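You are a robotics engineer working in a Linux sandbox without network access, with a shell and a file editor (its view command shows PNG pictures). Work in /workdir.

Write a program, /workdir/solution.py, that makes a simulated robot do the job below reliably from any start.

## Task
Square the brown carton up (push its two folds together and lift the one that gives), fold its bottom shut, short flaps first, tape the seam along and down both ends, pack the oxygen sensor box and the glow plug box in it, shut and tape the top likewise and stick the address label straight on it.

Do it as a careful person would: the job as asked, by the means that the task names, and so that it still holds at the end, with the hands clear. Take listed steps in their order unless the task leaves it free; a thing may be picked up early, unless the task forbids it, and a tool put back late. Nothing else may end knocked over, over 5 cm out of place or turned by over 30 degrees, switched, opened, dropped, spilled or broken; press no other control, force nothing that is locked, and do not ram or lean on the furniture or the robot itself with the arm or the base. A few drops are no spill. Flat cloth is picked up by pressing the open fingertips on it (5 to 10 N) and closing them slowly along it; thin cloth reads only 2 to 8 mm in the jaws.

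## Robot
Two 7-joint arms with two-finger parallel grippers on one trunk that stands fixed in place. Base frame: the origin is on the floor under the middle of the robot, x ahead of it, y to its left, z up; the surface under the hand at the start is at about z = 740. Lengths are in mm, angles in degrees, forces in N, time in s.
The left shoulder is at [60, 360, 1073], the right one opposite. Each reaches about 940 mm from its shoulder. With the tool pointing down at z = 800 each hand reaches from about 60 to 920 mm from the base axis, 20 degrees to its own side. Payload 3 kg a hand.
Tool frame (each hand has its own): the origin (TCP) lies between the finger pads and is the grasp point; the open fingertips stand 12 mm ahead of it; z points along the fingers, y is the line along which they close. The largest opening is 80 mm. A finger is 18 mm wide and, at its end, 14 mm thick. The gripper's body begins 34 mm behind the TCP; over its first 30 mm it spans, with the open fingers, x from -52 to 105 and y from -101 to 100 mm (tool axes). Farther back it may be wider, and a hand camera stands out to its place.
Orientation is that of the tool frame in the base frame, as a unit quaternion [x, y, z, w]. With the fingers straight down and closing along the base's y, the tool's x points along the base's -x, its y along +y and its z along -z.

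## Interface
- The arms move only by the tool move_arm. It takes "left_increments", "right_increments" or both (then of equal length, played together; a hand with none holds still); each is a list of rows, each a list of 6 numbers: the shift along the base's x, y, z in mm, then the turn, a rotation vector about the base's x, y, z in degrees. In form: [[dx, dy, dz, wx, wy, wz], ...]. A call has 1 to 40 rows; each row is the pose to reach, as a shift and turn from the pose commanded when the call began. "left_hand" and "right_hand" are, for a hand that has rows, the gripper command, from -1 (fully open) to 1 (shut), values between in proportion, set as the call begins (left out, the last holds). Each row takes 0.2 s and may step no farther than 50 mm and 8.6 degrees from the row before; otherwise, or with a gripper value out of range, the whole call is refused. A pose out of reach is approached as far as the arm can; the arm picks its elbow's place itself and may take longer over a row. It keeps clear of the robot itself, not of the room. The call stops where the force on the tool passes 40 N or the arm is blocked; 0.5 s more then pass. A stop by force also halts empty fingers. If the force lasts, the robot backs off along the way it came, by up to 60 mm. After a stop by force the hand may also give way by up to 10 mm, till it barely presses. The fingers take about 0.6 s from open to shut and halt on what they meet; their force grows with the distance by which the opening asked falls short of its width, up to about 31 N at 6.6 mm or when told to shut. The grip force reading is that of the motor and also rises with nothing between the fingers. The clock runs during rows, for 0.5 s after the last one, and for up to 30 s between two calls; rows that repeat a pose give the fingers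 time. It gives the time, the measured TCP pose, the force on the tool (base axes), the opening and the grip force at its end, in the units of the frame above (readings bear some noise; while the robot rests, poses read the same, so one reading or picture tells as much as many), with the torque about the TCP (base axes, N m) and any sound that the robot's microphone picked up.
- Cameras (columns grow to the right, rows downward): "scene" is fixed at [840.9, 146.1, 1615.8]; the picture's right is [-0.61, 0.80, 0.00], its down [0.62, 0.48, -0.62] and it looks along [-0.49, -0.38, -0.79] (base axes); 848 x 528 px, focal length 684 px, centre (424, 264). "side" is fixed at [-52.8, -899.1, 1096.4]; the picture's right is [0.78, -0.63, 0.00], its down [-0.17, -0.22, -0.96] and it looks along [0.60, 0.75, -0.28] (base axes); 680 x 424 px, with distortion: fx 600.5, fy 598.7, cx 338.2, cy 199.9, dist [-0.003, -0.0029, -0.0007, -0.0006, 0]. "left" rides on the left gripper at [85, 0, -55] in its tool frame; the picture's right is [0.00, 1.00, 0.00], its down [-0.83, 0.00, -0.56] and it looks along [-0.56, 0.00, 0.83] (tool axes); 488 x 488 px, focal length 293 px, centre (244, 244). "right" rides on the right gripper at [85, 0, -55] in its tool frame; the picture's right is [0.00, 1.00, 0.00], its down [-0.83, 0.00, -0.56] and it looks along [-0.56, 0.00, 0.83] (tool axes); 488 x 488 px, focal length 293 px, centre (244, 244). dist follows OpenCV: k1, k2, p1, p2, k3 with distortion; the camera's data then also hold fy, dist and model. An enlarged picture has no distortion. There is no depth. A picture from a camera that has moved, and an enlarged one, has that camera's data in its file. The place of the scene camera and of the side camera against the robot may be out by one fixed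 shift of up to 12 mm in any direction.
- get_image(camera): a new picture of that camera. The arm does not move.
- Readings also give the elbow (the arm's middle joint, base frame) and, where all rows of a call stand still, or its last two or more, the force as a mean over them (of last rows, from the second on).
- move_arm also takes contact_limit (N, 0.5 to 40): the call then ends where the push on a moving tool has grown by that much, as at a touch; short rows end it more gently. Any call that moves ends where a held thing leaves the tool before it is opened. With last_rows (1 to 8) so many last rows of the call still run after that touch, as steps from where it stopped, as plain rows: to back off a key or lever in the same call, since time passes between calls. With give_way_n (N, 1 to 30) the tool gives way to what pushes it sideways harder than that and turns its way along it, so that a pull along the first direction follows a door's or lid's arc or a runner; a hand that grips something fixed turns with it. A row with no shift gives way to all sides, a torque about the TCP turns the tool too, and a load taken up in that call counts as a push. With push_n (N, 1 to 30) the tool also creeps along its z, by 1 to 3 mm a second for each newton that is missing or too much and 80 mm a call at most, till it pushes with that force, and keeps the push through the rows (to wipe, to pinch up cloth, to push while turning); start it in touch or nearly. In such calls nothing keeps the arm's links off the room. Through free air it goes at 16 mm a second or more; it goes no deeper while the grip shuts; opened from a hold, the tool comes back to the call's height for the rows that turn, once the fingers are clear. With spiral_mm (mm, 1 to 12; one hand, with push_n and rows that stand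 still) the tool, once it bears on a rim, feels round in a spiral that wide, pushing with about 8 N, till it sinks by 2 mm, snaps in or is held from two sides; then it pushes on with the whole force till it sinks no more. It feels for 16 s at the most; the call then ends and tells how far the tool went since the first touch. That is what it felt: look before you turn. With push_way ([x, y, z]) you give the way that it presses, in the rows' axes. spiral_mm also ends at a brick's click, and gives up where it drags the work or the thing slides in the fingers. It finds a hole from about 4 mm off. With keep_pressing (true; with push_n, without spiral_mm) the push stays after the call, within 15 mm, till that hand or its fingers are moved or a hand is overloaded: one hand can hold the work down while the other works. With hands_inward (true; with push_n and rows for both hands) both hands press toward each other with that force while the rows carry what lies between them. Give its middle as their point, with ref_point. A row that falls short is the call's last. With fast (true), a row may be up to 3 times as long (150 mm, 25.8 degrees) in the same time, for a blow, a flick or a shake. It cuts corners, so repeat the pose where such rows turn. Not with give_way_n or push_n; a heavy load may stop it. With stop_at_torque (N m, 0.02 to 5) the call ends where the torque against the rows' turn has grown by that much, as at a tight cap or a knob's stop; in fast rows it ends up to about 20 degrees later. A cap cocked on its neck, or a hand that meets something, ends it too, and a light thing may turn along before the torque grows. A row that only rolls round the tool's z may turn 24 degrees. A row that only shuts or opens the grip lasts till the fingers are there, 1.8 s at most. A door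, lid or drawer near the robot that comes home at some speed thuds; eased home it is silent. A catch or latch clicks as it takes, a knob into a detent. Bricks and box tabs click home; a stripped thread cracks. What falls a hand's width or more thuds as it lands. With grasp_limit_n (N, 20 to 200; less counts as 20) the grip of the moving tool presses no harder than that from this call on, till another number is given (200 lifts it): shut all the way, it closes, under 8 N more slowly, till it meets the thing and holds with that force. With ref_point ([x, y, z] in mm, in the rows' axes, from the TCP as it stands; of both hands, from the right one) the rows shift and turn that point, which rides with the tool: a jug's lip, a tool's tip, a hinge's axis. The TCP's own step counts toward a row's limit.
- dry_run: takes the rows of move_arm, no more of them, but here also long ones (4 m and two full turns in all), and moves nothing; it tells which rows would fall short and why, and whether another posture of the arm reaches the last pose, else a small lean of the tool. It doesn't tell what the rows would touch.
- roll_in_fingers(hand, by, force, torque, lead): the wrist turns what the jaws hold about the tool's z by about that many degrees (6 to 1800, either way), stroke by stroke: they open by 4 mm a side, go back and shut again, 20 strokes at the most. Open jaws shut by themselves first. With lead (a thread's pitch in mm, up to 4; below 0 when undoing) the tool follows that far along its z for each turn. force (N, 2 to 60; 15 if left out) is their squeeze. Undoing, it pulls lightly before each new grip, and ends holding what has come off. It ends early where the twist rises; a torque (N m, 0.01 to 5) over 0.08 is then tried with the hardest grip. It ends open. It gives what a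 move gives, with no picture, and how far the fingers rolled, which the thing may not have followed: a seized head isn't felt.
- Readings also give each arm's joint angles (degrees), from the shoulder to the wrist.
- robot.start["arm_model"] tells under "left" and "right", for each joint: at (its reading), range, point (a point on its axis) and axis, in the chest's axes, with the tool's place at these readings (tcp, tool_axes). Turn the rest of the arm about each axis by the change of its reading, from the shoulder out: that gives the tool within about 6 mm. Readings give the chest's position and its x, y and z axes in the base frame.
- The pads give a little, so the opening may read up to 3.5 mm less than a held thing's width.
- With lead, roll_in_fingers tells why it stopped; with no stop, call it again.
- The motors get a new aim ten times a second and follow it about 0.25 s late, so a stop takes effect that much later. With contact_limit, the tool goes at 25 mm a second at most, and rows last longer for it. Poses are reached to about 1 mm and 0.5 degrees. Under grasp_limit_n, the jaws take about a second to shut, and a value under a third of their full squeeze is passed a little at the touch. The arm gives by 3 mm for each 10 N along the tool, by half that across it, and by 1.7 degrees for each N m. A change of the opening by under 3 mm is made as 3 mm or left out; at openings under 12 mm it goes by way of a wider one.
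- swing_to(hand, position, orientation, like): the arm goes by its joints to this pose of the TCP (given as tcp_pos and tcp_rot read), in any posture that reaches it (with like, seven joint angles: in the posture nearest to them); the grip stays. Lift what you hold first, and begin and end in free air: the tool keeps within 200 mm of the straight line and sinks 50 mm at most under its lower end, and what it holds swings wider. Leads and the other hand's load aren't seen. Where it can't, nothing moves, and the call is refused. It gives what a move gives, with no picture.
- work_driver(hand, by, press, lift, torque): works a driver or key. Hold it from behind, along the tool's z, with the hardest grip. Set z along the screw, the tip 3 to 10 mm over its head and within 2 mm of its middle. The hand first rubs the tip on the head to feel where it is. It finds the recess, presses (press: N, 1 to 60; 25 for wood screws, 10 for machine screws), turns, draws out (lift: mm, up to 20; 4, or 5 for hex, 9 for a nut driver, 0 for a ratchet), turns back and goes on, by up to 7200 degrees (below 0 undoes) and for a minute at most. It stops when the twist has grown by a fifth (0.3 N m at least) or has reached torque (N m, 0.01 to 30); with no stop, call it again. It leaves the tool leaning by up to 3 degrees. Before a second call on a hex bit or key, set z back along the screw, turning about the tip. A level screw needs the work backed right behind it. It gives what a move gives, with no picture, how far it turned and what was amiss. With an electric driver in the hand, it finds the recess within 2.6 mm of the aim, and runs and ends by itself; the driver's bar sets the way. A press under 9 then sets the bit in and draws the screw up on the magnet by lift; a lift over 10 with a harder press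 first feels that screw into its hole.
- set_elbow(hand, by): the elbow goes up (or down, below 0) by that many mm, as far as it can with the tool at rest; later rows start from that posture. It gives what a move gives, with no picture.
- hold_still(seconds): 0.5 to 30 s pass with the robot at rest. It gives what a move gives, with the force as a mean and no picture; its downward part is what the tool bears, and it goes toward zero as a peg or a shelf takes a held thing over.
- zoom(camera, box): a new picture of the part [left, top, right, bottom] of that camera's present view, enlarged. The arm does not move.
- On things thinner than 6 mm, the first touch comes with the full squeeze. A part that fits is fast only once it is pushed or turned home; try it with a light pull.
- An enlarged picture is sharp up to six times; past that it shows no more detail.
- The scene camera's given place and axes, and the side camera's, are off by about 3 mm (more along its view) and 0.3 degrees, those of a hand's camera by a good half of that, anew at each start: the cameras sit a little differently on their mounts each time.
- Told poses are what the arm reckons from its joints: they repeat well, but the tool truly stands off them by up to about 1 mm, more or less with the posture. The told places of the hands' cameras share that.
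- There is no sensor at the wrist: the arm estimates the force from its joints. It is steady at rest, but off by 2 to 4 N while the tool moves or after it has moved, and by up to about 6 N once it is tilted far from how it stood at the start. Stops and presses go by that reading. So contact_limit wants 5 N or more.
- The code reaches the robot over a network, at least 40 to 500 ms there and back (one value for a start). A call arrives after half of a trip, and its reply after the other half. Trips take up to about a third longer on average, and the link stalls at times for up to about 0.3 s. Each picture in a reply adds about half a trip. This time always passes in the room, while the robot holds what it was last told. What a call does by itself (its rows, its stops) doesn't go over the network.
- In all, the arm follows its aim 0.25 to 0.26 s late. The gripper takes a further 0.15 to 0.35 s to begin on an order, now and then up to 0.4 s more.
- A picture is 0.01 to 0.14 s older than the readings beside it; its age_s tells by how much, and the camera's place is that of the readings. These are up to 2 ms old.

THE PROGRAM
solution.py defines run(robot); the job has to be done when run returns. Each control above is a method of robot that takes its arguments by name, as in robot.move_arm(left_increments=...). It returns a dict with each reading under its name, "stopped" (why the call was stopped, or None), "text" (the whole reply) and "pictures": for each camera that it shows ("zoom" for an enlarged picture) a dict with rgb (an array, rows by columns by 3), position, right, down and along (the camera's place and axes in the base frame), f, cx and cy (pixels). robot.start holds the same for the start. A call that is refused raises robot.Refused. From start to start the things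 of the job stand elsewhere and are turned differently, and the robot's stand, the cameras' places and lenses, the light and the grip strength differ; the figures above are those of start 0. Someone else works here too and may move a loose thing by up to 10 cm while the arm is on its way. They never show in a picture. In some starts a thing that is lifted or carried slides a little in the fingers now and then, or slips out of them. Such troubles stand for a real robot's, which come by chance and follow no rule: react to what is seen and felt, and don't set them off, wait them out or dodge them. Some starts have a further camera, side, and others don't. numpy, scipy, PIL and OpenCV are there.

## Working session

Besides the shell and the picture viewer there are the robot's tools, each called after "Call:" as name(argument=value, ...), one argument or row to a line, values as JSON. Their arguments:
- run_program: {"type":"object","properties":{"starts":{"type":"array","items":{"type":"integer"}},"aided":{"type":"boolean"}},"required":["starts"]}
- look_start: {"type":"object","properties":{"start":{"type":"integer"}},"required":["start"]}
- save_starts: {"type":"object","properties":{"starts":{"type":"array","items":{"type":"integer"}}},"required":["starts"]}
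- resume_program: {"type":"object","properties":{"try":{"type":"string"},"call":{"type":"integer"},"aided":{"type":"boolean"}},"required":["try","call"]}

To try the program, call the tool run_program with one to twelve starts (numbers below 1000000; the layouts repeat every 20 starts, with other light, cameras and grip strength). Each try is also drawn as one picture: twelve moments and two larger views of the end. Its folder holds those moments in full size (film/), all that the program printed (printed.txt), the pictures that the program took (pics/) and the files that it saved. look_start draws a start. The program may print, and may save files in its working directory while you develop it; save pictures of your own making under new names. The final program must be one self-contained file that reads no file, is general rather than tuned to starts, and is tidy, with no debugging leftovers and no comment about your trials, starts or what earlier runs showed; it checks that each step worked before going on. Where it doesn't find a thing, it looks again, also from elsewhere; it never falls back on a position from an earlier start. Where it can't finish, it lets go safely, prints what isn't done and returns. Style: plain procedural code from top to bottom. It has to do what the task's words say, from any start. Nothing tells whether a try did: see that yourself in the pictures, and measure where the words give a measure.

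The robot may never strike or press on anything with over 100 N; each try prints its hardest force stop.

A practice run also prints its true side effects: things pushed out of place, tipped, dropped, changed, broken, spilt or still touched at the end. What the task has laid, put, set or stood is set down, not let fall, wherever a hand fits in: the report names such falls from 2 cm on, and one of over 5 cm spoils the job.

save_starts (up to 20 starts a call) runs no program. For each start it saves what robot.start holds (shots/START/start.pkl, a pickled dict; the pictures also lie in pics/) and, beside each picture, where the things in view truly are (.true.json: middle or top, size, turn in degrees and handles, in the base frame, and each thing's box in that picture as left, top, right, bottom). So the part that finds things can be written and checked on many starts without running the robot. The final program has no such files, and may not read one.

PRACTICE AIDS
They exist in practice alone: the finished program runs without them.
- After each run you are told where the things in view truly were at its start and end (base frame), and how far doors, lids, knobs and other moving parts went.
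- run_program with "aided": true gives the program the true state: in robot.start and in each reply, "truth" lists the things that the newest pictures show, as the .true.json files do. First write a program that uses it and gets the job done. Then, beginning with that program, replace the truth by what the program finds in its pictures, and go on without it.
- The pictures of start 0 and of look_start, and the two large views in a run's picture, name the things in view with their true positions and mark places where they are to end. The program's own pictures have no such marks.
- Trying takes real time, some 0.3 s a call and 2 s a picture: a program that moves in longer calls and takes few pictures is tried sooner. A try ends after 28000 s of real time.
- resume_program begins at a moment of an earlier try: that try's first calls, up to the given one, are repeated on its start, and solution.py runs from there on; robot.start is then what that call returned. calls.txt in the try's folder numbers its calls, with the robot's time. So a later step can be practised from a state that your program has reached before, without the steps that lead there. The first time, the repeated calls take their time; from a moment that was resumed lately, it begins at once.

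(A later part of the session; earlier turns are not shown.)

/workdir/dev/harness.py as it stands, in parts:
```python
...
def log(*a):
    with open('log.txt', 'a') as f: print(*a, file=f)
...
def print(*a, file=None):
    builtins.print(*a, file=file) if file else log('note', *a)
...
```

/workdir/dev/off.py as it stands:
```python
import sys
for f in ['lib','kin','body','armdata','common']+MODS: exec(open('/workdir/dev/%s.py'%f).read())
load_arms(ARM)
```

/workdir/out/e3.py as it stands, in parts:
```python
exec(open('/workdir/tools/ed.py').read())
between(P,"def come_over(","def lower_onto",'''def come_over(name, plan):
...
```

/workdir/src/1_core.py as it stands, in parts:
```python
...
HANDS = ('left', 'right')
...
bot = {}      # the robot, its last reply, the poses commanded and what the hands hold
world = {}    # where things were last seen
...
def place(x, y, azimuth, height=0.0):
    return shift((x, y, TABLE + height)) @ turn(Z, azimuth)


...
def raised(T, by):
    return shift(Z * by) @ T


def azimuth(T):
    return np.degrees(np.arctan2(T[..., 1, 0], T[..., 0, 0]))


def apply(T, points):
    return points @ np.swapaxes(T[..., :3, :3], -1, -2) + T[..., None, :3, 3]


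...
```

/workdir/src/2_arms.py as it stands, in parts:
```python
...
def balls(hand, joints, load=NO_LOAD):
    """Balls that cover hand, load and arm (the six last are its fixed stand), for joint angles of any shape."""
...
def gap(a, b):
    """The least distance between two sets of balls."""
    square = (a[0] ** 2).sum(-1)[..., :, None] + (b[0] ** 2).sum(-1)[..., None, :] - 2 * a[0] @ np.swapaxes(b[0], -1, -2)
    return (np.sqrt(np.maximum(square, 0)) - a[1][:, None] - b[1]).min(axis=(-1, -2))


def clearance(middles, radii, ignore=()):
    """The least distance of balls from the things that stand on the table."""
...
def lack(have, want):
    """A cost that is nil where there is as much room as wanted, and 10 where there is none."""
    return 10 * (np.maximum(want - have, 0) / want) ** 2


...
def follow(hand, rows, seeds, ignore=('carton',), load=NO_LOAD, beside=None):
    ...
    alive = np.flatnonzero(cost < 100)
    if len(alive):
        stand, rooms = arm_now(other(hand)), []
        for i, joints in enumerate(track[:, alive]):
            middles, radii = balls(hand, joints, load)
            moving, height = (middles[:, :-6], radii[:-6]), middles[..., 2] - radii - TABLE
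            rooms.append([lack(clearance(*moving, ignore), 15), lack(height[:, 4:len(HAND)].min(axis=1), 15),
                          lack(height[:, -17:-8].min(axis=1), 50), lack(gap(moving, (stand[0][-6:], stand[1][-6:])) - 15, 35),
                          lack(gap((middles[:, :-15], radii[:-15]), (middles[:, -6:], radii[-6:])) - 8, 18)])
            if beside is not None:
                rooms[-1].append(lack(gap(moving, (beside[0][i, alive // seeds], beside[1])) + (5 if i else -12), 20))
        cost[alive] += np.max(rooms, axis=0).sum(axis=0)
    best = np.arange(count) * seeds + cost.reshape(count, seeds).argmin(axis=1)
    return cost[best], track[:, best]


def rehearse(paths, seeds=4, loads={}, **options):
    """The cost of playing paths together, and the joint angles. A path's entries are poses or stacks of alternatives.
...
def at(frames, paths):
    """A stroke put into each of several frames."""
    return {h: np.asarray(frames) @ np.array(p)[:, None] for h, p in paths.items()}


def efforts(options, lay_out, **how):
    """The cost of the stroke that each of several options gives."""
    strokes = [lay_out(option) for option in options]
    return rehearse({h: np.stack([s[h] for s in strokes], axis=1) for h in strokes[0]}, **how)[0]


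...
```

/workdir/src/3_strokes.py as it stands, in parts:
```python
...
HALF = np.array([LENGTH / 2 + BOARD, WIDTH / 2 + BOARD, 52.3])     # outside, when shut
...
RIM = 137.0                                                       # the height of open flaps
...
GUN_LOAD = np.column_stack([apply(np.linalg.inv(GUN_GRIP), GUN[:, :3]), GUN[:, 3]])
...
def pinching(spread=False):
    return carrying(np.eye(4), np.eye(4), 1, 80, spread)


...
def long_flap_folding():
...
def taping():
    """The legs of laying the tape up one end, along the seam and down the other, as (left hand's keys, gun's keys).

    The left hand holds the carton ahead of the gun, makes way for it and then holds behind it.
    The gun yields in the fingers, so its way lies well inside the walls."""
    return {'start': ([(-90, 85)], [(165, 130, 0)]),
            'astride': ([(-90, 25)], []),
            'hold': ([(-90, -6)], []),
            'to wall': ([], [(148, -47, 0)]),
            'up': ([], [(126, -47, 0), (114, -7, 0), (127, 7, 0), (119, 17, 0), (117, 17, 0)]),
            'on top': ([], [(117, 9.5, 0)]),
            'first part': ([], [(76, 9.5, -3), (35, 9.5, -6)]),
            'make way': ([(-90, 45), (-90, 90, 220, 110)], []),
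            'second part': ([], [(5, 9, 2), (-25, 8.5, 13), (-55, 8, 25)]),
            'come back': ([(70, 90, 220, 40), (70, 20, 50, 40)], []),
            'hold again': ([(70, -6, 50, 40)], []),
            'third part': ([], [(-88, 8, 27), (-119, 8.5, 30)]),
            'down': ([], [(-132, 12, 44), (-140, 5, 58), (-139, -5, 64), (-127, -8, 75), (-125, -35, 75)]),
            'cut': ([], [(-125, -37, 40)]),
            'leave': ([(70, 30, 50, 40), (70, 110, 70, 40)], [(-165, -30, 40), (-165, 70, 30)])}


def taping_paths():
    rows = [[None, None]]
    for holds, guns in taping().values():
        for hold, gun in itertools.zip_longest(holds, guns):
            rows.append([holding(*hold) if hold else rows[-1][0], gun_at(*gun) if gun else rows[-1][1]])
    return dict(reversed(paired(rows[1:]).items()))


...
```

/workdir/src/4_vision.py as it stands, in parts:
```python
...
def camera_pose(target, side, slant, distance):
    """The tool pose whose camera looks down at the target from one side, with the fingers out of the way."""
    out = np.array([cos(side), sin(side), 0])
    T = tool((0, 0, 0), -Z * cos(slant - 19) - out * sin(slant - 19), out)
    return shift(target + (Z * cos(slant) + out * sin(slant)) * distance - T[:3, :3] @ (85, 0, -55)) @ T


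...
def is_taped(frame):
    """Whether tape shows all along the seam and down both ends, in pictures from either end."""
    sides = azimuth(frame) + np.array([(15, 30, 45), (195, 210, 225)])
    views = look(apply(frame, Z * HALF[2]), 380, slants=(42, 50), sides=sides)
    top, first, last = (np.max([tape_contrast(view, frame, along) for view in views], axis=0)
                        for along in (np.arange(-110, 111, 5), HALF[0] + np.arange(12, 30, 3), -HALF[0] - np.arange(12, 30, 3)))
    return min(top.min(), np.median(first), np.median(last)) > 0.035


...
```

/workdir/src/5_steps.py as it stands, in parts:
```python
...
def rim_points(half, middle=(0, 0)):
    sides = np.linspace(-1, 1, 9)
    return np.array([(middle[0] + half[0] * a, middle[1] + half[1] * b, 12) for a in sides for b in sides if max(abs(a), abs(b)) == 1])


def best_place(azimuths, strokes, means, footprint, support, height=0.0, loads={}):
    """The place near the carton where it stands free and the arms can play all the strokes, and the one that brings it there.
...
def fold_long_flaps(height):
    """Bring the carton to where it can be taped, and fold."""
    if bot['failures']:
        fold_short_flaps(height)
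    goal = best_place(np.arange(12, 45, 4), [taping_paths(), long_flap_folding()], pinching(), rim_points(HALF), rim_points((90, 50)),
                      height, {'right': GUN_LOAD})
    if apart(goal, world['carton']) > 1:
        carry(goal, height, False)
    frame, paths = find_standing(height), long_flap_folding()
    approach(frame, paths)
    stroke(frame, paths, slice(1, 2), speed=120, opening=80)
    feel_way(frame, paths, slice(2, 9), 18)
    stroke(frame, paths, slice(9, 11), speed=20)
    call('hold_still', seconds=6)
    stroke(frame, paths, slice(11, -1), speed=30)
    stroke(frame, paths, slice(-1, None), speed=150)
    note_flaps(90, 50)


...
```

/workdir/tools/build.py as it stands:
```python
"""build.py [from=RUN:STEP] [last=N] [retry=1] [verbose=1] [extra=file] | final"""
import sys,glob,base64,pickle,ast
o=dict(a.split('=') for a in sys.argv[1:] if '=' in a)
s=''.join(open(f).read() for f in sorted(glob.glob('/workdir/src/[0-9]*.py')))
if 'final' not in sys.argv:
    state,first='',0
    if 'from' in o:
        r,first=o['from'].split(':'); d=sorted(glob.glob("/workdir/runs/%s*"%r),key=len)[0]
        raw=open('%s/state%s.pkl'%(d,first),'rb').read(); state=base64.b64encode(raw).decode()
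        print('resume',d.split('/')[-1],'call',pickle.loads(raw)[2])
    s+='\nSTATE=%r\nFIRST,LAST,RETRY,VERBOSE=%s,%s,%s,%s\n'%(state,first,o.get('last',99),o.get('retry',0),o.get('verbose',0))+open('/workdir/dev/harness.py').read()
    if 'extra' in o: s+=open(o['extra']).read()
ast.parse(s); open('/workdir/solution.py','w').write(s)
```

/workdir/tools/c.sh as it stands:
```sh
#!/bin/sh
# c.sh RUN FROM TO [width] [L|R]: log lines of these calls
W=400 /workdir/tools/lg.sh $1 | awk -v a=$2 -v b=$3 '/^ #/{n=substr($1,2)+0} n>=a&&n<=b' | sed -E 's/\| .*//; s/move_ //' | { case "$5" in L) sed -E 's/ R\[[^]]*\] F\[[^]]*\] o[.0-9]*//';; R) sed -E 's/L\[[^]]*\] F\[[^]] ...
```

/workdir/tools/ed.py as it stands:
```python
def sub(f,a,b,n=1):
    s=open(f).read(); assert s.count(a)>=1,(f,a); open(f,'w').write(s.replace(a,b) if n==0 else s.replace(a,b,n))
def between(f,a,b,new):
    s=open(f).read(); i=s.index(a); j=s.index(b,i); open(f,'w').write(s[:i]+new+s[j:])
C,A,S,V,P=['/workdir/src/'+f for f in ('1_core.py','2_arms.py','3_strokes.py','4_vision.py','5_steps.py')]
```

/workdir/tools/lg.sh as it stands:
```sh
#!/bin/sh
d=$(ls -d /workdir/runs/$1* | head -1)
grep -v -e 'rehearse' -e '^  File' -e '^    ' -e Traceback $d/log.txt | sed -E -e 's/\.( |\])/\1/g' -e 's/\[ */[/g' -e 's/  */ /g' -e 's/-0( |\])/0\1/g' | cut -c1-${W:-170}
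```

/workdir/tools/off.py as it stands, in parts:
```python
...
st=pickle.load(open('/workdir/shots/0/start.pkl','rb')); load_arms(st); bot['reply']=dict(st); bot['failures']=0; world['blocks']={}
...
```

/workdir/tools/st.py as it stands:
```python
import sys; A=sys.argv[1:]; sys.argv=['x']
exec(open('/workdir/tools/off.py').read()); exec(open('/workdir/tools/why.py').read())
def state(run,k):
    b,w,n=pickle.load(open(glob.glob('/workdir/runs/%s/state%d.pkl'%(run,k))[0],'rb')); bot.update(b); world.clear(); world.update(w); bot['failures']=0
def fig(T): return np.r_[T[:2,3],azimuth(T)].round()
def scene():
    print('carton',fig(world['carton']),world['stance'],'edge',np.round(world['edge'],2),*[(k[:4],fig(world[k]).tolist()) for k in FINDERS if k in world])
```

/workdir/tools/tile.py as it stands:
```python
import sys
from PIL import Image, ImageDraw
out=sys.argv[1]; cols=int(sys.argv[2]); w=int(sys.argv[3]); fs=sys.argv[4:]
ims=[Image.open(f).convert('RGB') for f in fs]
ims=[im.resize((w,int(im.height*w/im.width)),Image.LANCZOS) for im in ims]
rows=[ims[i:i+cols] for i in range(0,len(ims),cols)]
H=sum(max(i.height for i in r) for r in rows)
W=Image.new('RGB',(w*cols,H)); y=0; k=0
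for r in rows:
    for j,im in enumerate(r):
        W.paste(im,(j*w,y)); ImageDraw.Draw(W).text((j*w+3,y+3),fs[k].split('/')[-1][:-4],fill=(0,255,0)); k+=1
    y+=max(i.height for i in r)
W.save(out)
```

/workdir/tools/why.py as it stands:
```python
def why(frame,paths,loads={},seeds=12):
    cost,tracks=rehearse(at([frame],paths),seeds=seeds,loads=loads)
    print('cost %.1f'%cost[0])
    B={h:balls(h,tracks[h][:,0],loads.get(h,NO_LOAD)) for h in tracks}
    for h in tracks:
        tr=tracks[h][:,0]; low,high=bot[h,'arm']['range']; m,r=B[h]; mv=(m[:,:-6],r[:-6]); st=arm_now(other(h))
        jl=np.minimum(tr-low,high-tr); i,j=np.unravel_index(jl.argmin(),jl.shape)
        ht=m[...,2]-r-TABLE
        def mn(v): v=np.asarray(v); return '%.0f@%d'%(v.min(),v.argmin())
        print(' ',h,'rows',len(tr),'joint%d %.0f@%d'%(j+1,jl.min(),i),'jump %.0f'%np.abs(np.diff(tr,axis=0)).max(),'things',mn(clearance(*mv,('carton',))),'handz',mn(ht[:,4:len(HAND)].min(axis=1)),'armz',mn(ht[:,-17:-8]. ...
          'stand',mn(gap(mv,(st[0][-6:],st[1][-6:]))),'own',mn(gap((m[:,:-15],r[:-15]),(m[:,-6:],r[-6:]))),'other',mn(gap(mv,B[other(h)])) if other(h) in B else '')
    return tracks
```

```bash
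cd /workdir; cat > /tmp/e.py <<'EOF'
exec(open('/workdir/tools/ed.py').read())
sub(S, "([(70, 90, 220, 40), (70, 20, 50, 40)], [])", "([(100, 90, 220, 30), (100, 20, 0, 30)], [])")
sub(S, "([(70, -6, 50, 40)], [])", "([(100, -6, 0, 30)], [])")
sub(S, "([(70, 30, 50, 40), (70, 110, 70, 40)]", "([(100, 30, 0, 30), (100, 110, 40, 30)]")
EOF
python3 /tmp/e.py; python3 tools/build.py from=106_start37:6 last=7; cat tools/tails.py
```

```text
resume 106_start37 call 148
# tails.py out.png RUNGLOB... : rectified end walls (first | last) of each tape check
import re,json
exec(open('/workdir/tools/st.py').read())
def events(d):
    out=[]; f=None
    for l in open(d+'/log.txt'):
        m=re.match(r' carton (bottom up|upright) \[([^]]*)\]',l)
        if m: f=place(*map(float,m.group(2).split()),RIM if m.group(1)=='bottom up' else HALF[2])
        if l.startswith('note taped'): out.append((f,l.split()[-1]))
    return out
tiles=[]
for g in A[1:]:
  for d in sorted(glob.glob('/workdir/runs/'+g)):
    if not glob.glob(d+'/log.txt'): continue
    js=[(j,json.load(open(j))) for j in sorted(glob.glob(d+'/pics/*.json'))]; used=set()
    for f,ok in events(d):
        t=apply(f,Z*HALF[2]).ravel(); pair=[]
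        for hand,s in (('left',1),('right',-1)):
            c=[(j,v) for j,v in js if j.endswith(hand+'.json') and j not in used and abs(np.linalg.norm(t-v['position'])-380)<6 and unit(t-v['position'])@v['along']>0.96 and abs(unit(t-v['position'])@v['right'])<0.012]
            if not c: pair.append(np.zeros((105,105,3),np.uint8)); continue
            j,v=c[0]; used.add(j); v={k:np.array(x) if isinstance(x,list) else x for k,x in v.items()}; im=cv2.imread(j[:-4]+'png')
            dz,y=np.meshgrid(np.arange(0,70,2/3),np.arange(-35,35,2/3),indexing='ij')
            px=project(v,apply(f,np.stack(np.broadcast_arrays(s*HALF[0],y,HALF[2]-dz),-1))).astype(np.float32)
            r=cv2.remap(im,px-0.5,None,cv2.INTER_LINEAR).astype(np.float32); r=np.clip((r/np.median(r[-15:].reshape(-1,3),axis=0)-1)*330+128,0,255).astype(np.uint8)
            for k in (20,40,60): r[int(k*1.5),:6]=255
            pair.append(r[:105,:105])
        T=np.hstack(pair+[np.zeros((105,4,3),np.uint8)]); cv2.putText(T,d.split('/')[-1].replace('start','')+('b' if f[2,3]>850 else 't')+ok[0],(8,102),0,0.4,(0,255,255),1); tiles.append(T)
n=6; tiles+=[np.zeros_like(tiles[0])]*(-len(tiles)%n)
cv2.imwrite(A[0],np.vstack([np.hstack(tiles[i:i+n]) for i in range(0,len(tiles),n)]))
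```

Call:
resume_program(
  try="106_start37",
  call=148,
  aided=true,
)

```text
start 37: the program ran to its end; ended at 541 s after 64 calls; force stops 0; side effects: none; picture: runs/110_start37/film.png
truly, at the start (base frame, mm): oxygen sensor box middle [486.0, 51.0, 760.0], turned 7.0 degrees; brown carton inside top [483.0, -169.0, 828.0], turned -64.0 degrees; glow plug box middle [563.0, 216.0, 757.0], turned -93.0 degrees; address label middle [696.0, 103.0, 815.0], turned -75.0 degrees; brown carton back wall middle [598.0, -301.0, 752.0], turned to 178.0 degrees (shut 90.0, open 0.0); brown carton back bottom flap middle [514.0, -343.0, 752.0], turned to 0.0 degrees (shut 90.0, open 0.0); brown carton right wall middle [614.0, -333.0, 745.0], turned to 2.0 degrees (shut 90.0, open 0.0); brown carton right bottom flap middle [533.0, -372.0, 745.0], turned to -0.0 degrees (shut 90.0, open 0.0); brown carton back top flap middle [683.0, -260.0, 752.0], turned to 0.0 degrees (shut 90.0, open 0.0); brown carton right top flap middle [695.0, -293.0, 745.0], turned to -0.0 degrees (shut 90.0, open 0.0); label feeder middle [721.0, 110.0, 777.0], turned -75.0 degrees; brown carton front bottom flap middle [439.0, -190.0, 742.0], turned to 0.0 degrees (shut 90.0, open 0.0); brown carton left wall middle [508.0, -117.0, 749.0], turned to 2.0 degrees (shut 90.0, open 0.0); brown carton left bottom flap middle [427.0, -157.0, 749.0], turned to 0.0 degrees (shut 90.0, open 0.0); brown carton front top flap middle [607.0, -107.0, 742.0], turned to 0.0 degrees (shut 90.0, open 0.0); brown carton left top flap middle [588.0, -77.0, 749.0], turned to 0.0 degrees (shut 90.0, open 0.0)
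truly, at the end (base frame, mm): brown carton middle [455.0, -69.0, 876.0], turned -148.0 degrees; brown carton inside top [502.0, -143.0, 921.0], turned -148.0 degrees; glow plug box middle [563.0, 216.0, 757.0], turned -93.0 degrees; address label middle [696.0, 103.0, 815.0], turned -75.0 degrees; brown carton back bottom flap middle [523.0, -181.0, 927.0], turned to 90.6 degrees (shut 90.0, open 0.0); brown carton front bottom flap middle [478.0, -106.0, 927.0], turned to 90.6 degrees (shut 90.0, open 0.0); brown carton right bottom flap middle [434.0, -186.0, 918.0], turned to 97.5 degrees (shut 90.0, open 0.0); brown carton left bottom flap middle [567.0, -101.0, 918.0], turned to 97.3 degrees (shut 90.0, open 0.0); brown carton back wall middle [546.0, -217.0, 876.0], turned to 90.9 degrees (shut 90.0, open 0.0); brown carton right wall middle [398.0, -208.0, 876.0], turned to 89.1 degrees (shut 90.0, open 0.0); brown carton left wall middle [604.0, -78.0, 876.0], turned to 89.1 degrees (shut 90.0, open 0.0); brown carton right top flap middle [397.0, -208.0, 787.0], turned to 0.0 degrees (shut 90.0, open 0.0); brown carton left top flap middle [604.0, -78.0, 787.0], turned to -0.0 degrees (shut 90.0, open 0.0); brown carton back top flap middle [545.0, -216.0, 783.0], turned to 1.4 degrees (shut 90.0, open 0.0); brown carton front top flap middle [455.0, -69.0, 783.0], turned to 0.5 degrees (shut 90.0, open 0.0)
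truly, parts that move: brown carton back wall turns from 90 (shut) to 0 (open) degrees: 178 at the start, 90.3 to 178 on the way, 90.9 at the end; brown carton back bottom flap turns from 90 (shut) to 0 (open) degrees: 0 at the start, 0 to 90.6 on the way, 90.6 at the end; brown carton right wall turns from 90 (shut) to 0 (open) degrees: 2 at the start, 2 to 89.7 on the way, 89.1 at the end; brown carton right bottom flap turns from 90 (shut) to 0 (open) degrees: -0 at the start, -0 to 97.6 on the way, 97.5 at the end; brown carton back top flap turns from 90 (shut) to 0 (open) degrees: 0 at the start, 0 to 1.8 on the way, 1.4 at the end; brown carton right top flap turns from 90 (shut) to 0 (open) degrees: -0 at the start, -0 to -0 on the way, 0 at the end; brown carton front bottom flap turns from 90 (shut) to 0 (open) degrees: 0 at the start, 0 to 90.6 on the way, 90.6 at the end; brown carton left wall turns from 90 (shut) to 0 (open) degrees: 2 at the start, 2 to 89.7 on the way, 89.1 at the end
DONE to 6 call 212 MB 252 cpu 9
```

```bash
cd /workdir; tools/c.sh 110_start37 183 193 150; python3 tools/tails.py /tmp/t.png 110_start37 106_start37
```

```text
 #183 L[306 0 1032] F[0 0 1] o14 R[471 -160 1121] F[8 -2 4] o22.0 ['heard: rip, rip'] ([-8, -1, 9, 126, 61, 101, 34], 273, 30) 
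 #184 L[306 0 1032] F[0 -1 2] o14 R[414 -195 1115] F[4 -1 4] o22.0 ['heard: rip'] ([-11, -11, 6, 139, 61, 103, 18], 213, 29) 
 #185 L[582 -88 961] F[0 0 0] o14 R[414 -195 1115] F[4 -2 4] o22.0 ([-11, -11, 6, 139, 61, 103, 18], 213, 30) gap32 
 #186 L[583 -89 940] F[0 0 8] o14 R[414 -196 1115] F[4 -3 3] o22.0 ([-11, -11, 6, 139, 61, 102, 18], 213, 30) gap17 
 #187 L[583 -90 940] F[1 -1 8] o14 R[380 -215 1113] F[6 1 5] o22.0 ['heard: rip'] ([-12, -17, 4, 145, 59, 105, 14], 180, 30) gap35 
 #188 L[583 -90 940] F[0 -1 8] o14 R[346 -236 1110] F[5 -1 1] o21.9 ['heard: rip'] ([-14, -22, 1, 150, 56, 107, 10], 146, 29) 
 #189 L[585 -88 940] F[4 2 9] o13 R[249 -295 1004] F[-4 -6 -6] o22.1 ['heard: rip'] ([-17, -17, -16, 167, 43, 104, -50], 22, 30) 
 #190 L[586 -87 940] F[5 3 9] o13 R[250 -294 973] F[-4 -8 -5] o22.4 ['heard: rip'] ([-15, -9, -16, 166, 44, 100, -57], 15, 30) 
 #191 L[585 -88 940] F[3 1 9] o13 R[315 -254 1050] F[0 -3 -6] o22.9 ['heard: snap'] ([-11, -20, -6, 158, 52, 102, -7], 99, 30) 
 #192 L[562 -55 1051] F[0 0 1] o14 R[307 -260 1170] F[2 -4 -8] o22.1 ([-13, -33, -6, 151, 52, 115, 18], 128, 30) 
note direct room -10
 #193 swing L[562 -55 1051] F[0 0 1] o14 R[483 -514 1205] F[-1 -1 -6] o22.0 ([-19, -20, -1, 120, 0, 80, -20], 301, 30) 
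```

View /tmp/t.png

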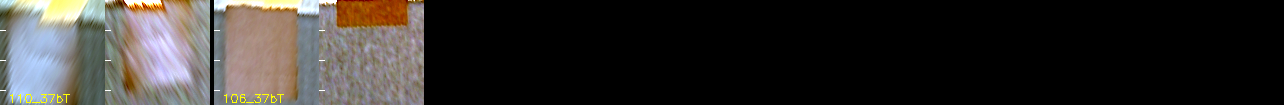

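```bash
cd /workdir; ls runs/110_start37/pics | tail -6; grep -E '^ tape' runs/110_start37/log.txt runs/106_start37/log.txt | cut -c1-200; f=$(ls runs/110_start37/pics/*.png | tail -2); python3 tools/tile.py /tmp/t.png 2 488 $f
```

```text
245_right.json
245_right.png
249_left.json
249_left.png
250_right.json
250_right.png
runs/110_start37/log.txt: tape left 76 72 71 72 71 70 68 66 64 63 61 58 55 52 49 44 41 38 35 32 30 29 30
runs/110_start37/log.txt: tape right 30 26 18 10 6 11 14 15 15 12 10 7 7 7 12 18 26 33 37 40 43 44 47
runs/110_start37/log.txt: tape left 6 5 4 5 7 8
runs/110_start37/log.txt: tape right 9 7 7 6 7 9
runs/106_start37/log.txt: tape left 76 73 73 72 72 72 72 72 71 70 68 68 66 65 63 60 60 59 57 55 52 49 45
runs/106_start37/log.txt: tape right 24 28 33 36 41 45 48 52 55 57 61 63 62 64 66 66 66 67 67 65 66 66 69
runs/106_start37/log.txt: tape left 14 14 14 13 13 12
runs/106_start37/log.txt: tape right 68 49 16 3 2 1
```

View /tmp/t.png

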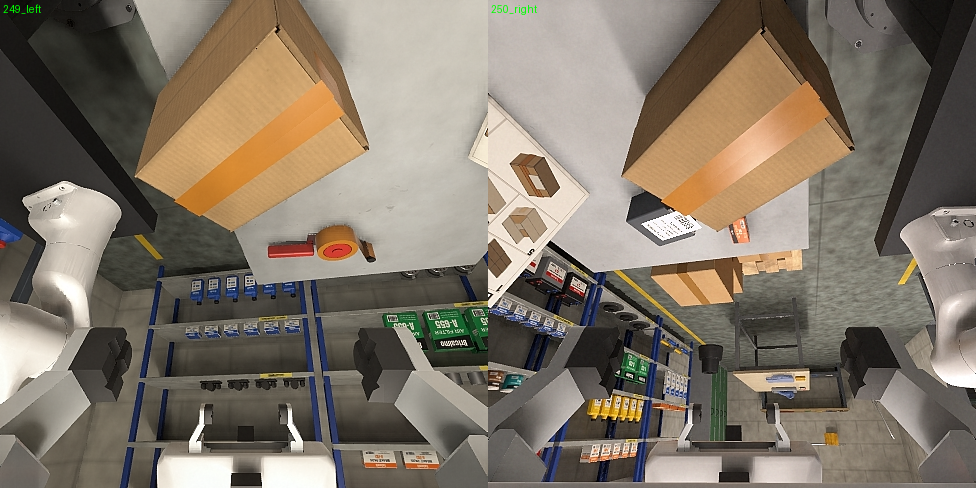

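```bash
cd /workdir; grep -hE '^ tape' runs/10[46]_start*/log.txt | awk 'NF==8{printf "%s:%s,%s,%s,%s,%s,%s | ", substr($2,1,1),$3,$4,$5,$6,$7,$8}' | fold -w 220; echo; cat > out/tview.py <<'EOF'
exec(open('/workdir/tools/st.py').read())
for d in sorted(glob.glob('/workdir/runs/10[46]_start*')):
  run=d.split('/')[-1]; o=[]
  for k,h in ((7,RIM),(15,HALF[2])):
    try: state(run,k)
    except Exception: continue
    frame=raised(world['carton'],h); target=apply(frame,Z*HALF[2]).ravel()
    sides=azimuth(frame)+np.array([(10,20,30),(190,200,210)])
    options=list(itertools.product(*[[(s,sl) for s in sides[i] for sl in (50,56)] for i in range(2)]))
    lay=lambda op:{hh:[camera_pose(target,*w,380)] for hh,w in zip(HANDS,op)}
    c=efforts(options,lay,ignore=()); b=options[c.argmin()]
    o.append('%.1f L%d/%d R%d/%d'%(c.min(),b[0][0]-azimuth(frame),b[0][1],b[1][0]-azimuth(frame)-180,b[1][1]))
  print(run,*o,sep=' | ')
EOF
python3 out/tview.py
```

```text
l:14,10,8,8,8,8 | r:15,10,4,6,6,5 | l:28,26,26,25,24,24 | r:0,0,1,0,0,1 | l:27,26,26,26,25,25 | r:1,1,0,1,1,2 | l:25,25,25,25,24,24 | r:1,0,0,0,1,1 | l:4,5,7,8,5,3 | r:8,8,9,9,9,9 | l:6,7,8,8,8,8 | r:8,11,12,13,15,16 | l
:26,24,18,13,10,8 | r:8,8,8,8,8,8 | l:14,8,7,7,6,7 | r:4,5,6,7,6,5 | l:6,6,8,8,8,8 | r:22,21,22,22,22,22 | l:10,5,4,7,6,5 | r:36,35,35,34,33,34 | l:7,7,8,8,8,7 | r:28,28,27,26,26,26 | l:19,17,17,17,17,17 | r:14,9,4,5,5,5
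 | l:12,11,11,11,11,12 | r:4,5,7,9,9,7 | l:15,15,15,14,14,14 | r:25,25,24,24,23,22 | l:35,33,33,32,31,31 | r:6,9,11,11,9,8 | l:18,18,18,18,17,17 | r:8,7,6,6,7,8 | l:23,22,21,21,21,22 | r:14,12,12,12,12,12 | l:8,8,8,8,7,8
 | r:26,26,26,24,23,22 | l:29,29,28,27,27,27 | r:31,29,29,29,28,27 | l:7,7,7,7,7,8 | r:15,14,15,16,15,15 | l:27,25,25,25,25,24 | r:8,7,4,1,0,0 | l:6,6,6,7,7,6 | r:10,8,5,2,1,1 | l:6,6,7,8,8,9 | r:27,27,27,26,25,24 | l:26
,26,25,25,23,22 | r:29,28,26,24,25,25 | l:6,6,6,7,7,7 | r:13,12,13,14,15,15 | l:21,21,21,20,21,21 | r:12,10,9,9,8,8 | l:16,16,15,14,14,14 | r:9,12,13,12,11,11 | l:15,13,7,6,7,7 | r:14,13,12,11,13,15 | l:14,14,14,13,13,12
 | r:68,49,16,3,2,1 | l:28,26,26,25,24,24 | r:16,15,13,8,3,2 | l:8,9,9,8,7,8 | r:10,12,13,14,14,14 | 
104_start10 | 0.2 L19/56 R20/50
104_start12 | 0.3 L10/56 R30/50
104_start14 | 717.6 L29/50 R20/50 | 250.5 L30/50 R30/56
104_start16 | 0.1 L30/56 R20/50
104_start19 | 0.2 L29/56 R20/50 | 0.3 L19/56 R30/50
104_start4 | 0.1 L30/56 R20/50 | 0.3 L30/56 R20/50
104_start5 | 0.2 L30/56 R10/50
104_start9 | 139.4 L29/56 R20/50 | 0.3 L29/56 R20/50
106_start22 | 0.3 L10/56 R10/50 | 0.4 L29/50 R30/50
106_start25 | 0.3 L10/56 R10/50 | 0.4 L10/56 R20/50
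106_start30 | 0.2 L20/56 R10/50 | 0.3 L20/56 R20/50
106_start32 | 0.3 L10/56 R10/50 | 0.4 L30/56 R30/50
106_start33 | 0.3 L10/56 R10/50 | 0.2 L20/56 R30/50
106_start35 | 0.1 L20/56 R20/56 | 0.2 L30/56 R30/50
106_start36 | 0.3 L10/56 R10/50
106_start37 | 0.1 L30/56 R20/50
106_start38 | 0.3 L10/56 R10/50 | 0.2 L20/56 R20/50
```

```bash
cd /workdir; sed -i 's/\[(10,20,30),(190,200,210)\]/[(15,30,45),(190,200,210)]/' out/tview.py; python3 out/tview.py | grep -E 'start(14|9|10|12|16|22) '
```

```text
104_start10 | 0.2 L45/56 R20/50
104_start12 | 0.3 L15/56 R30/50
104_start14 | 0.2 L45/56 R20/50 | 0.2 L45/56 R30/56
104_start16 | 0.1 L30/56 R20/50
104_start9 | 0.2 L45/56 R20/50 | 0.3 L29/56 R20/50
106_start22 | 0.3 L15/56 R10/50 | 0.4 L29/50 R30/50
```

```bash
cd /workdir; cat > /tmp/e.py <<'EOF'
exec(open('/workdir/tools/ed.py').read())
sub(V, "np.array([(15, 30, 45), (195, 210, 225)])", "np.array([(15, 30, 45), (190, 200, 210)])")
sub(V, "380, slants=(42, 50), sides=sides", "380, slants=(50, 56), sides=sides")
sub(V, "HALF[0] + np.arange(12, 30, 3), -HALF[0] - np.arange(12, 30, 3)))", "HALF[0] + np.arange(20, 36, 3), -HALF[0] - np.arange(20, 36, 3)))")
EOF
python3 /tmp/e.py; cat > out/own.py <<'EOF'
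import re
exec(open('/workdir/tools/st.py').read())
for d in sorted(glob.glob('/workdir/runs/106_start*')):
  run=d.split('/')[-1]; o=[]; txt=open(d+'/log.txt').read()
  for k,h in ((6,RIM),(14,HALF[2])):
    try: state(run,k)
    except Exception: continue
    frame=raised(world['carton'],h)
    cost,tr=rehearse(at([frame],taping_paths()),seeds=20,loads={'right':GUN_LOAD})
    m,q=balls('right',tr['right'][:,0],GUN_LOAD); g=gap((m[:,:-15],q[:-15]),(m[:,-6:],q[-6:]))
    part=txt.split('STEP %d '%k)[1].split('STEP')[0]
    real=[(int(b),a) for a,b in re.findall(r'\((\[[-\d, ]+\]), (-?\d+), \d+\)',part)]
    print(run,k,fig(frame),'cost %.1f plan gap %d'%(cost[0],g.min()),tr['right'][g.argmin(),0].round().astype(int).tolist(),'real',min(real) if real else None)
EOF
python3 out/own.py
```

```text
106_start22 6 [ 422. -215.   40.] cost 1.9 plan gap 28 [-33, -14, -15, 156, 20, 117, -49] real (24, '[-30, -10, -19, 157, 19, 115, -57]')
106_start22 14 [ 460. -280.   44.] cost 1.0 plan gap 97 [-16, 10, -29, 139, 18, 113, -54] real (123, '[-30, 25, -16, 136, 18, 106, -75]')
106_start25 6 [ 426. -193.   40.] cost 6.9 plan gap 12 [-22, -4, -23, 159, 22, 107, -65] real (17, '[-23, -2, -21, 159, 22, 108, -64]')
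106_start25 14 [ 501. -242.   36.] cost 0.9 plan gap 66 [-30, 20, -12, 146, 30, 100, -72] real (66, '[-31, 20, -11, 146, 30, 100, -70]')
106_start30 6 [ 446. -168.   39.] cost 13.1 plan gap 5 [-28, -5, -12, 161, 29, 106, -64] real (2, '[-19, -6, -21, 162, 28, 105, -61]')
106_start30 14 [ 521. -229.   32.] cost 0.8 plan gap 52 [-37, 18, -3, 149, 35, 97, -69] real (54, '[-34, 18, -6, 149, 35, 97, -68]')
106_start32 6 [ 416. -197.   41.] cost 2.0 plan gap 20 [-30, -16, -16, 158, 20, 117, -49] real (22, '[-26, -2, -19, 158, 20, 108, -65]')
106_start32 14 [ 470. -279.   38.] cost 0.9 plan gap 72 [-16, 5, -31, 145, 22, 111, -51] real (86, '[-30, 22, -18, 142, 23, 103, -74]')
106_start33 6 [ 422. -192.   41.] cost 1.9 plan gap 20 [-28, -2, -16, 158, 22, 108, -66] real (21, '[-26, -2, -18, 158, 21, 108, -65]')
106_start33 14 [ 540. -130.   32.] cost 0.7 plan gap 53 [-19, 15, -4, 156, 51, 92, -69] real (52, '[-18, 14, -6, 156, 51, 92, -67]')
106_start35 6 [470. -93.  39.] cost 2.4 plan gap 18 [-8, -8, -17, 165, 43, 101, -59] real (16, '[-10, -9, -16, 166, 43, 100, -58]')
106_start35 14 [ 509. -108.   38.] cost 0.5 plan gap 46 [-15, 16, -7, 154, 46, 94, -70] real (46, '[-15, 16, -7, 154, 46, 94, -69]')
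106_start36 6 [ 419. -192.   41.] cost 2.3 plan gap 19 [-30, -16, -15, 158, 21, 116, -48] real (23, '[-32, -2, -13, 158, 21, 108, -65]')
106_start37 6 [ 497. -143.   31.] cost 6.9 plan gap 13 [-14, -10, -19, 167, 43, 100, -58] real (19, '[-15, -8, -16, 166, 44, 100, -58]')
106_start38 6 [ 428. -192.   39.] cost 11.3 plan gap 7 [-22, -4, -24, 160, 23, 107, -65] real (5, '[-20, -4, -25, 161, 23, 107, -64]')
106_start38 14 [ 540. -155.   30.] cost 0.6 plan gap 44 [-20, 14, -7, 157, 50, 93, -70] real (45, '[-20, 14, -7, 157, 50, 92, -68]')
```

```bash
cd /workdir; cat tools/why.py | head -40; cat > out/own2.py <<'EOF'
exec(open('/workdir/tools/st.py').read())
import time
for run in ('106_start30','106_start38'):
    state(run,5); scene(); h=RIM
    places=[place(x,y,a) for x in range(400,561,20) for y in range(-290,-60,25) for a in (28,36,44,52)]
    F=np.array(places)
    c1=rehearse(at(raised(F,h),taping_paths()),loads={'right':GUN_LOAD})[0]
    c2=rehearse(at(raised(F,h),long_flap_folding()))[0]
    c3=rehearse(at(raised(F,h),pinching()))[0]
    c4=lack(clearance(apply(F,rim_points(HALF)),0,('carton',)),25)
    for i in np.argsort(c1+c2+c4)[:8]: print(fig(F[i]),np.round([c1[i],c2[i],c3[i],c4[i]],1))
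    print('by tape only')
    for i in np.argsort(c1)[:5]: print(fig(F[i]),np.round([c1[i],c2[i],c3[i],c4[i]],1))
EOF
python3 out/own2.py
```

```text
def why(frame,paths,loads={},seeds=12):
    cost,tracks=rehearse(at([frame],paths),seeds=seeds,loads=loads)
    print('cost %.1f'%cost[0])
    B={h:balls(h,tracks[h][:,0],loads.get(h,NO_LOAD)) for h in tracks}
    for h in tracks:
        tr=tracks[h][:,0]; low,high=bot[h,'arm']['range']; m,r=B[h]; mv=(m[:,:-6],r[:-6]); st=arm_now(other(h))
        jl=np.minimum(tr-low,high-tr); i,j=np.unravel_index(jl.argmin(),jl.shape)
        ht=m[...,2]-r-TABLE
        def mn(v): v=np.asarray(v); return '%.0f@%d'%(v.min(),v.argmin())
        print(' ',h,'rows',len(tr),'joint%d %.0f@%d'%(j+1,jl.min(),i),'jump %.0f'%np.abs(np.diff(tr,axis=0)).max(),'things',mn(clearance(*mv,('carton',))),'handz',mn(ht[:,4:len(HAND)].min(axis=1)),'armz',mn(ht[:,-17:-8].min(axis=1)),
          'stand',mn(gap(mv,(st[0][-6:],st[1][-6:]))),'own',mn(gap((m[:,:-15],r[:-15]),(m[:,-6:],r[-6:]))),'other',mn(gap(mv,B[other(h)])) if other(h) in B else '')
    return tracks
carton [ 458. -182.   79.] bottom up edge [328.   0.] ('tape', [533.0, -641.0, 24.0]) ('feed', [720.0, -33.0, -22.0]) ('leaf', [870.0, -356.0, -3.0]) ('oxyg', [509.0, 27.0, -40.0]) ('glow', [556.0, 185.0, -23.0])
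[ 420. -165.   44.] [6.9 0.5 0.3 0. ]
[ 400. -115.   52.] [7.1 0.5 0.4 0. ]
[ 440. -215.   36.] [8.  0.4 0.3 0. ]
[ 440. -140.   44.] [6.6 0.4 0.3 1.5]
[ 400. -190.   44.] [8.2 0.5 0.3 0. ]
[ 420. -190.   44.] [9.1 0.4 0.3 0. ]
[ 420. -240.   36.] [9.3 0.4 0.3 0. ]
[ 520. -165.   28.] [9.3 0.4 0.4 0.5]
by tape only
[460. -65.  44.] [ 1.5  0.5  0.3 17.3]
[500. -90.  36.] [ 3.7  0.4  0.4 20.8]
[460. -90.  44.] [ 4.3  0.5  0.3 21.9]
[ 480. -115.   36.] [ 5.4  0.4  0.3 21.9]
[ 480. -140.   36.] [ 6.2  0.4  0.3 21.9]
carton [ 481. -167.   54.] bottom up edge [228.   0.] ('tape', [514.0, -550.0, 7.0]) ('feed', [595.0, 73.0, -12.0]) ('leaf', [833.0, -203.0, 3.0]) ('oxyg', [372.0, 70.0, -9.0]) ('glow', [389.0, 193.0, 5.0])
[ 480. -140.   36.] [6.1 0.4 0.3 0.2]
[ 420. -165.   44.] [6.6 0.5 0.3 0. ]
[ 440. -140.   44.] [6.6 0.4 0.3 0. ]
[ 440. -215.   36.] [7.7 0.4 0.3 0. ]
[ 400. -190.   44.] [8.1 0.5 0.3 0. ]
[ 440. -115.   44.] [8.6 0.4 0.3 0. ]
[ 420. -190.   44.] [8.8 0.4 0.3 0. ]
[ 520. -165.   28.] [8.9 0.4 0.4 0. ]
by tape only
[460. -65.  44.] [ 1.5  0.5  0.3 16.4]
[500. -90.  36.] [ 3.8  0.4  0.4 21.9]
[460. -90.  44.] [4.2 0.5 0.3 5.7]
[ 480. -115.   36.] [ 5.4  0.4  0.3 12.1]
[ 480. -140.   36.] [6.1 0.4 0.3 0.2]
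```

```bash
cd /workdir; cat > out/own3.py <<'EOF'
exec(open('/workdir/tools/st.py').read())
for run in ('106_start22','106_start33','106_start30','106_start38'):
    state(run,5); print(run,bot['right','arm']['point'][:2].round().tolist())
    for p in ((420,-200,40),(420,-240,40),(400,-200,50),(440,-150,44)):
        print(p); why(raised(place(*p),RIM),taping_paths(),{'right':GUN_LOAD})
EOF
python3 out/own3.py | cut -c1-150
```

```text
106_start22 [[60.0, -360.0, 1073.0], [60.0, -360.0, 1073.0]]
(420, -200, 40)
cost 3.4
  right rows 47 joint4 15@41 jump 20 things 54@5 handz 139@40 armz 278@40 stand 492@46 own 17@38 other 31@33
  left rows 47 joint7 10@2 jump 17 things 88@19 handz 229@2 armz 344@33 stand 55@16 own 258@24 other 31@33
(420, -240, 40)
cost 9.1
  right rows 47 joint4 20@41 jump 20 things 55@5 handz 139@40 armz 279@40 stand 495@46 own 41@38 other 22@0
  left rows 47 joint7 6@2 jump 18 things 98@19 handz 229@2 armz 344@33 stand 36@20 own 272@24 other 21@22
(400, -200, 50)
cost 25.7
  right rows 47 joint4 24@41 jump 20 things 54@5 handz 139@40 armz 279@40 stand 503@13 own 57@38 other 17@0
  left rows 47 joint7 4@0 jump 16 things 78@19 handz 229@2 armz 344@33 stand 16@22 own 240@28 other 6@22
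(440, -150, 44)
cost 2.5
  right rows 47 joint4 16@39 jump 20 things 54@5 handz 139@40 armz 277@40 stand 503@46 own 25@40 other 26@0
  left rows 47 joint7 9@2 jump 17 things 85@19 handz 229@2 armz 344@33 stand 91@16 own 232@24 other 26@0
106_start33 [[60.0, -360.0, 1073.0], [60.0, -360.0, 1073.0]]
(420, -200, 40)
cost 3.4
  right rows 47 joint4 15@41 jump 20 things 102@46 handz 139@40 armz 278@40 stand 488@46 own 17@38 other 31@33
  left rows 47 joint7 10@2 jump 17 things 88@19 handz 229@2 armz 344@33 stand 71@16 own 258@24 other 31@33
(420, -240, 40)
cost 7.8
  right rows 47 joint4 20@41 jump 20 things 108@46 handz 139@40 armz 279@40 stand 490@46 own 41@38 other 22@0
  left rows 47 joint7 6@2 jump 18 things 98@19 handz 229@2 armz 344@33 stand 50@20 own 272@24 other 21@22
(400, -200, 50)
cost 20.2
  right rows 47 joint4 24@41 jump 20 things 127@46 handz 139@40 armz 279@40 stand 486@12 own 57@38 other 17@0
  left rows 47 joint7 4@0 jump 16 things 78@19 handz 229@2 armz 344@33 stand 29@20 own 240@28 other 6@22
(440, -150, 44)
cost 2.6
  right rows 47 joint4 17@39 jump 20 things 109@46 handz 139@40 armz 277@40 stand 488@21 own 25@40 other 26@0
  left rows 47 joint7 9@2 jump 17 things 84@19 handz 229@2 armz 344@33 stand 105@16 own 232@24 other 26@0
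106_start30 [[60.0, -360.0, 1073.0], [60.0, -360.0, 1073.0]]
(420, -200, 40)
cost 3.4
  right rows 47 joint4 15@41 jump 20 things 102@46 handz 139@40 armz 278@40 stand 487@46 own 17@38 other 31@33
  left rows 47 joint7 10@2 jump 17 things 88@19 handz 229@2 armz 344@33 stand 70@16 own 258@24 other 31@33
(420, -240, 40)
cost 7.9
  right rows 47 joint4 20@41 jump 20 things 109@46 handz 139@40 armz 279@40 stand 489@46 own 41@38 other 22@0
  left rows 47 joint7 6@2 jump 18 things 98@19 handz 229@2 armz 344@33 stand 50@20 own 272@24 other 21@22
(400, -200, 50)
cost 20.5
  right rows 47 joint4 24@41 jump 20 things 111@5 handz 139@40 armz 279@40 stand 475@12 own 57@38 other 17@0
  left rows 47 joint7 4@0 jump 16 things 78@19 handz 229@2 armz 344@33 stand 28@21 own 240@28 other 6@22
(440, -150, 44)
cost 2.6
  right rows 47 joint4 16@39 jump 20 things 88@5 handz 139@40 armz 278@40 stand 478@21 own 25@40 other 26@0
  left rows 47 joint7 9@2 jump 17 things 85@19 handz 229@2 armz 344@33 stand 104@16 own 232@24 other 26@0
106_start38 [[60.0, -360.0, 1073.0], [60.0, -360.0, 1073.0]]
(420, -200, 40)
cost 3.4
  right rows 47 joint4 15@41 jump 20 things 102@46 handz 139@40 armz 278@40 stand 489@46 own 17@38 other 31@33
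  left rows 47 joint7 10@2 jump 17 things 88@19 handz 229@2 armz 344@2 stand 70@16 own 258@24 other 31@33
(420, -240, 40)
cost 7.6
  right rows 47 joint4 20@41 jump 20 things 108@46 handz 139@40 armz 279@40 stand 491@46 own 40@38 other 22@0
  left rows 47 joint7 6@2 jump 18 things 99@19 handz 229@2 armz 344@2 stand 49@21 own 272@24 other 21@22
(400, -200, 50)
cost 20.1
  right rows 47 joint4 24@41 jump 20 things 118@5 handz 139@40 armz 279@40 stand 492@12 own 57@38 other 17@0
  left rows 47 joint7 4@0 jump 16 things 78@19 handz 229@2 armz 344@2 stand 28@20 own 240@28 other 6@22
(440, -150, 44)
cost 2.6
  right rows 47 joint4 17@39 jump 20 things 77@5 handz 139@40 armz 278@40 stand 493@21 own 25@40 other 26@0
  left rows 47 joint7 9@2 jump 17 things 85@19 handz 229@2 armz 344@2 stand 104@16 own 232@24 other 26@0
```

```bash
cd /workdir; for s in 38 30 25 37; do awk '/^STEP 5/,/^STEP 6/' runs/106_start$s/log.txt | grep -E '^ place|^ carton|rehearse' | cut -c1-170 | awk '/rehearse/{printf "%s/%s ",$2,$4;next}{print}'; echo; done
```

```text
n700/4.8 n79/0.3 n79/0.3 n28/4.3 n26/0.4 n26/0.3  place [ 430. -193.   40.] 24s
n8/0.3 n1/0.3 n64/0.2 n1/0.2  carton bottom up [ 427.6 -192.    38.8] [92.7 90.3 -6.8 -6.2 -0.2] true front [375.0, -125.0, 876.0] yaw -141.0 tilt 90 mid [ 429.5 -192.5  876. ] bbf=-7 fbf=-6 lbf=98 r
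n1/0.4 
n700/6.1 n42/0.3 n42/0.3 n28/4.6 n25/0.4 n25/0.3  place [ 450. -168.   40.] 20s
n8/0.4 n1/0.4 n64/0.2 n1/0.1  carton bottom up [ 446.2 -168.3   38.7] [93.  88.4 -5.4 -5.7 -0.3] true front [395.0, -100.0, 876.0] yaw -141.0 tilt 90 mid [ 449.5 -167.5  876. ] bbf=-7 fbf=-6 lbf=98 r
n1/0.4 
n700/4.9 n42/0.4 n42/0.3 n28/4.5 n26/0.4 n26/0.3  place [ 430. -193.   40.] 23s
n8/0.3 n1/0.3 n64/0.2 n1/0.2  carton bottom up [ 426.1 -192.6   39.6] [92.  90.1 -5.5 -5.2 -0.1] true front [372.0, -126.0, 876.0] yaw -141.0 tilt 90 mid [ 427.5 -193.   876. ] bbf=-7 fbf=-6 lbf=98 r
n1/0.4 
n700/6.2 n30/0.3 n30/0.3 n28/4.7 n24/0.4 n24/0.3  place [ 500. -143.   32.] 20s
n8/0.4 n1/0.4 n64/0.2 n1/0.1  carton bottom up [ 496.7 -143.2   31. ] [93.4 89.7 -4.6 -4.9 -0.7] true front [454.0, -70.0, 876.0] yaw -149.0 tilt 90 mid [ 499.5 -144.   876. ] bbf=-6 fbf=-6 lbf=97 rb
n1/0.4 
```

```bash
cd /workdir; cat > /tmp/e.py <<'EOF'
exec(open('/workdir/tools/ed.py').read())
sub(A, "radii[-6:])) - 8, 18)])", "radii[-6:])) - 10, 22)])")
sub(P, "np.arange(12, 45, 4), [taping_paths()", "np.arange(16, 49, 4), [taping_paths()")
EOF
python3 /tmp/e.py; cat > out/own4.py <<'EOF'
exec(open('/workdir/tools/st.py').read())
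import multiprocessing as mp
def one(run):
    try: state(run,5)
    except Exception: return run
    h=RIM
    goal=best_place(np.arange(16,49,4),[taping_paths(),long_flap_folding()],pinching(),rim_points(HALF),rim_points((90,50)),h,{'right':GUN_LOAD})
    cost,tr=rehearse(at([raised(goal,h)],taping_paths()),seeds=20,loads={'right':GUN_LOAD})
    m,q=balls('right',tr['right'][:,0],GUN_LOAD); g=gap((m[:,:-15],q[:-15]),(m[:,-6:],q[-6:]))
    low,high=bot['left','arm']['range']; t=tr['left'][:,0]
    return '%s %s cost %.1f own %d leftjoint %d other %d things %d'%(run,fig(goal),cost[0],g.min(),np.minimum(t-low,high-t).min(),gap(balls('left',t),(m,q)).min(),clearance(m[:,:-6],q[:-6],('carton',)).min())
runs=[d.split('/')[-1] for d in sorted(glob.glob('/workdir/runs/10[46]_start*'))]
with mp.Pool(2) as p:
    for r in p.imap(one,runs): print(r,flush=True)
EOF
OMP_NUM_THREADS=1 timeout 560 python3 out/own4.py
```

```text
104_start10 [ 450. -155.   42.] cost 3.8 own 23 leftjoint 11 other 24 things 82
104_start12 [ 420. -193.   42.] cost 2.4 own 24 leftjoint 7 other 31 things 54
104_start14 [ 580. -168.   16.] cost 32.5 own 34 leftjoint 33 other -6 things 87
104_start16 [ 400. -155.   48.] cost 3.0 own 23 leftjoint 7 other 26 things 108
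104_start19 [ 420. -193.   42.] cost 2.4 own 24 leftjoint 7 other 31 things 56
104_start4 [ 400. -155.   48.] cost 2.9 own 23 leftjoint 7 other 26 things 80
104_start5 [ 420. -193.   42.] cost 2.4 own 24 leftjoint 7 other 31 things 79
104_start9 [ 420. -193.   42.] cost 2.4 own 24 leftjoint 7 other 31 things 107
106_start22 [ 420. -217.   40.] cost 2.2 own 30 leftjoint 9 other 27 things 54
106_start25 [ 430. -205.   40.] cost 2.3 own 27 leftjoint 7 other 29 things 88
106_start30 [ 440. -167.   42.] cost 3.9 own 21 leftjoint 10 other 27 things 91
106_start32 [ 420. -193.   42.] cost 2.4 own 24 leftjoint 7 other 31 things 54
106_start33 [ 400. -155.   48.] cost 2.9 own 23 leftjoint 7 other 26 things 108
106_start35 [470. -80.  42.] cost 1.6 own 30 leftjoint 12 other 17 things 56
106_start36 [ 400. -155.   48.] cost 3.0 own 23 leftjoint 7 other 26 things 108
106_start37 [ 510. -155.   30.] cost 7.2 own 22 leftjoint 20 other 17 things 106
106_start38 [ 400. -155.   48.] cost 3.0 own 23 leftjoint 7 other 26 things 85
```

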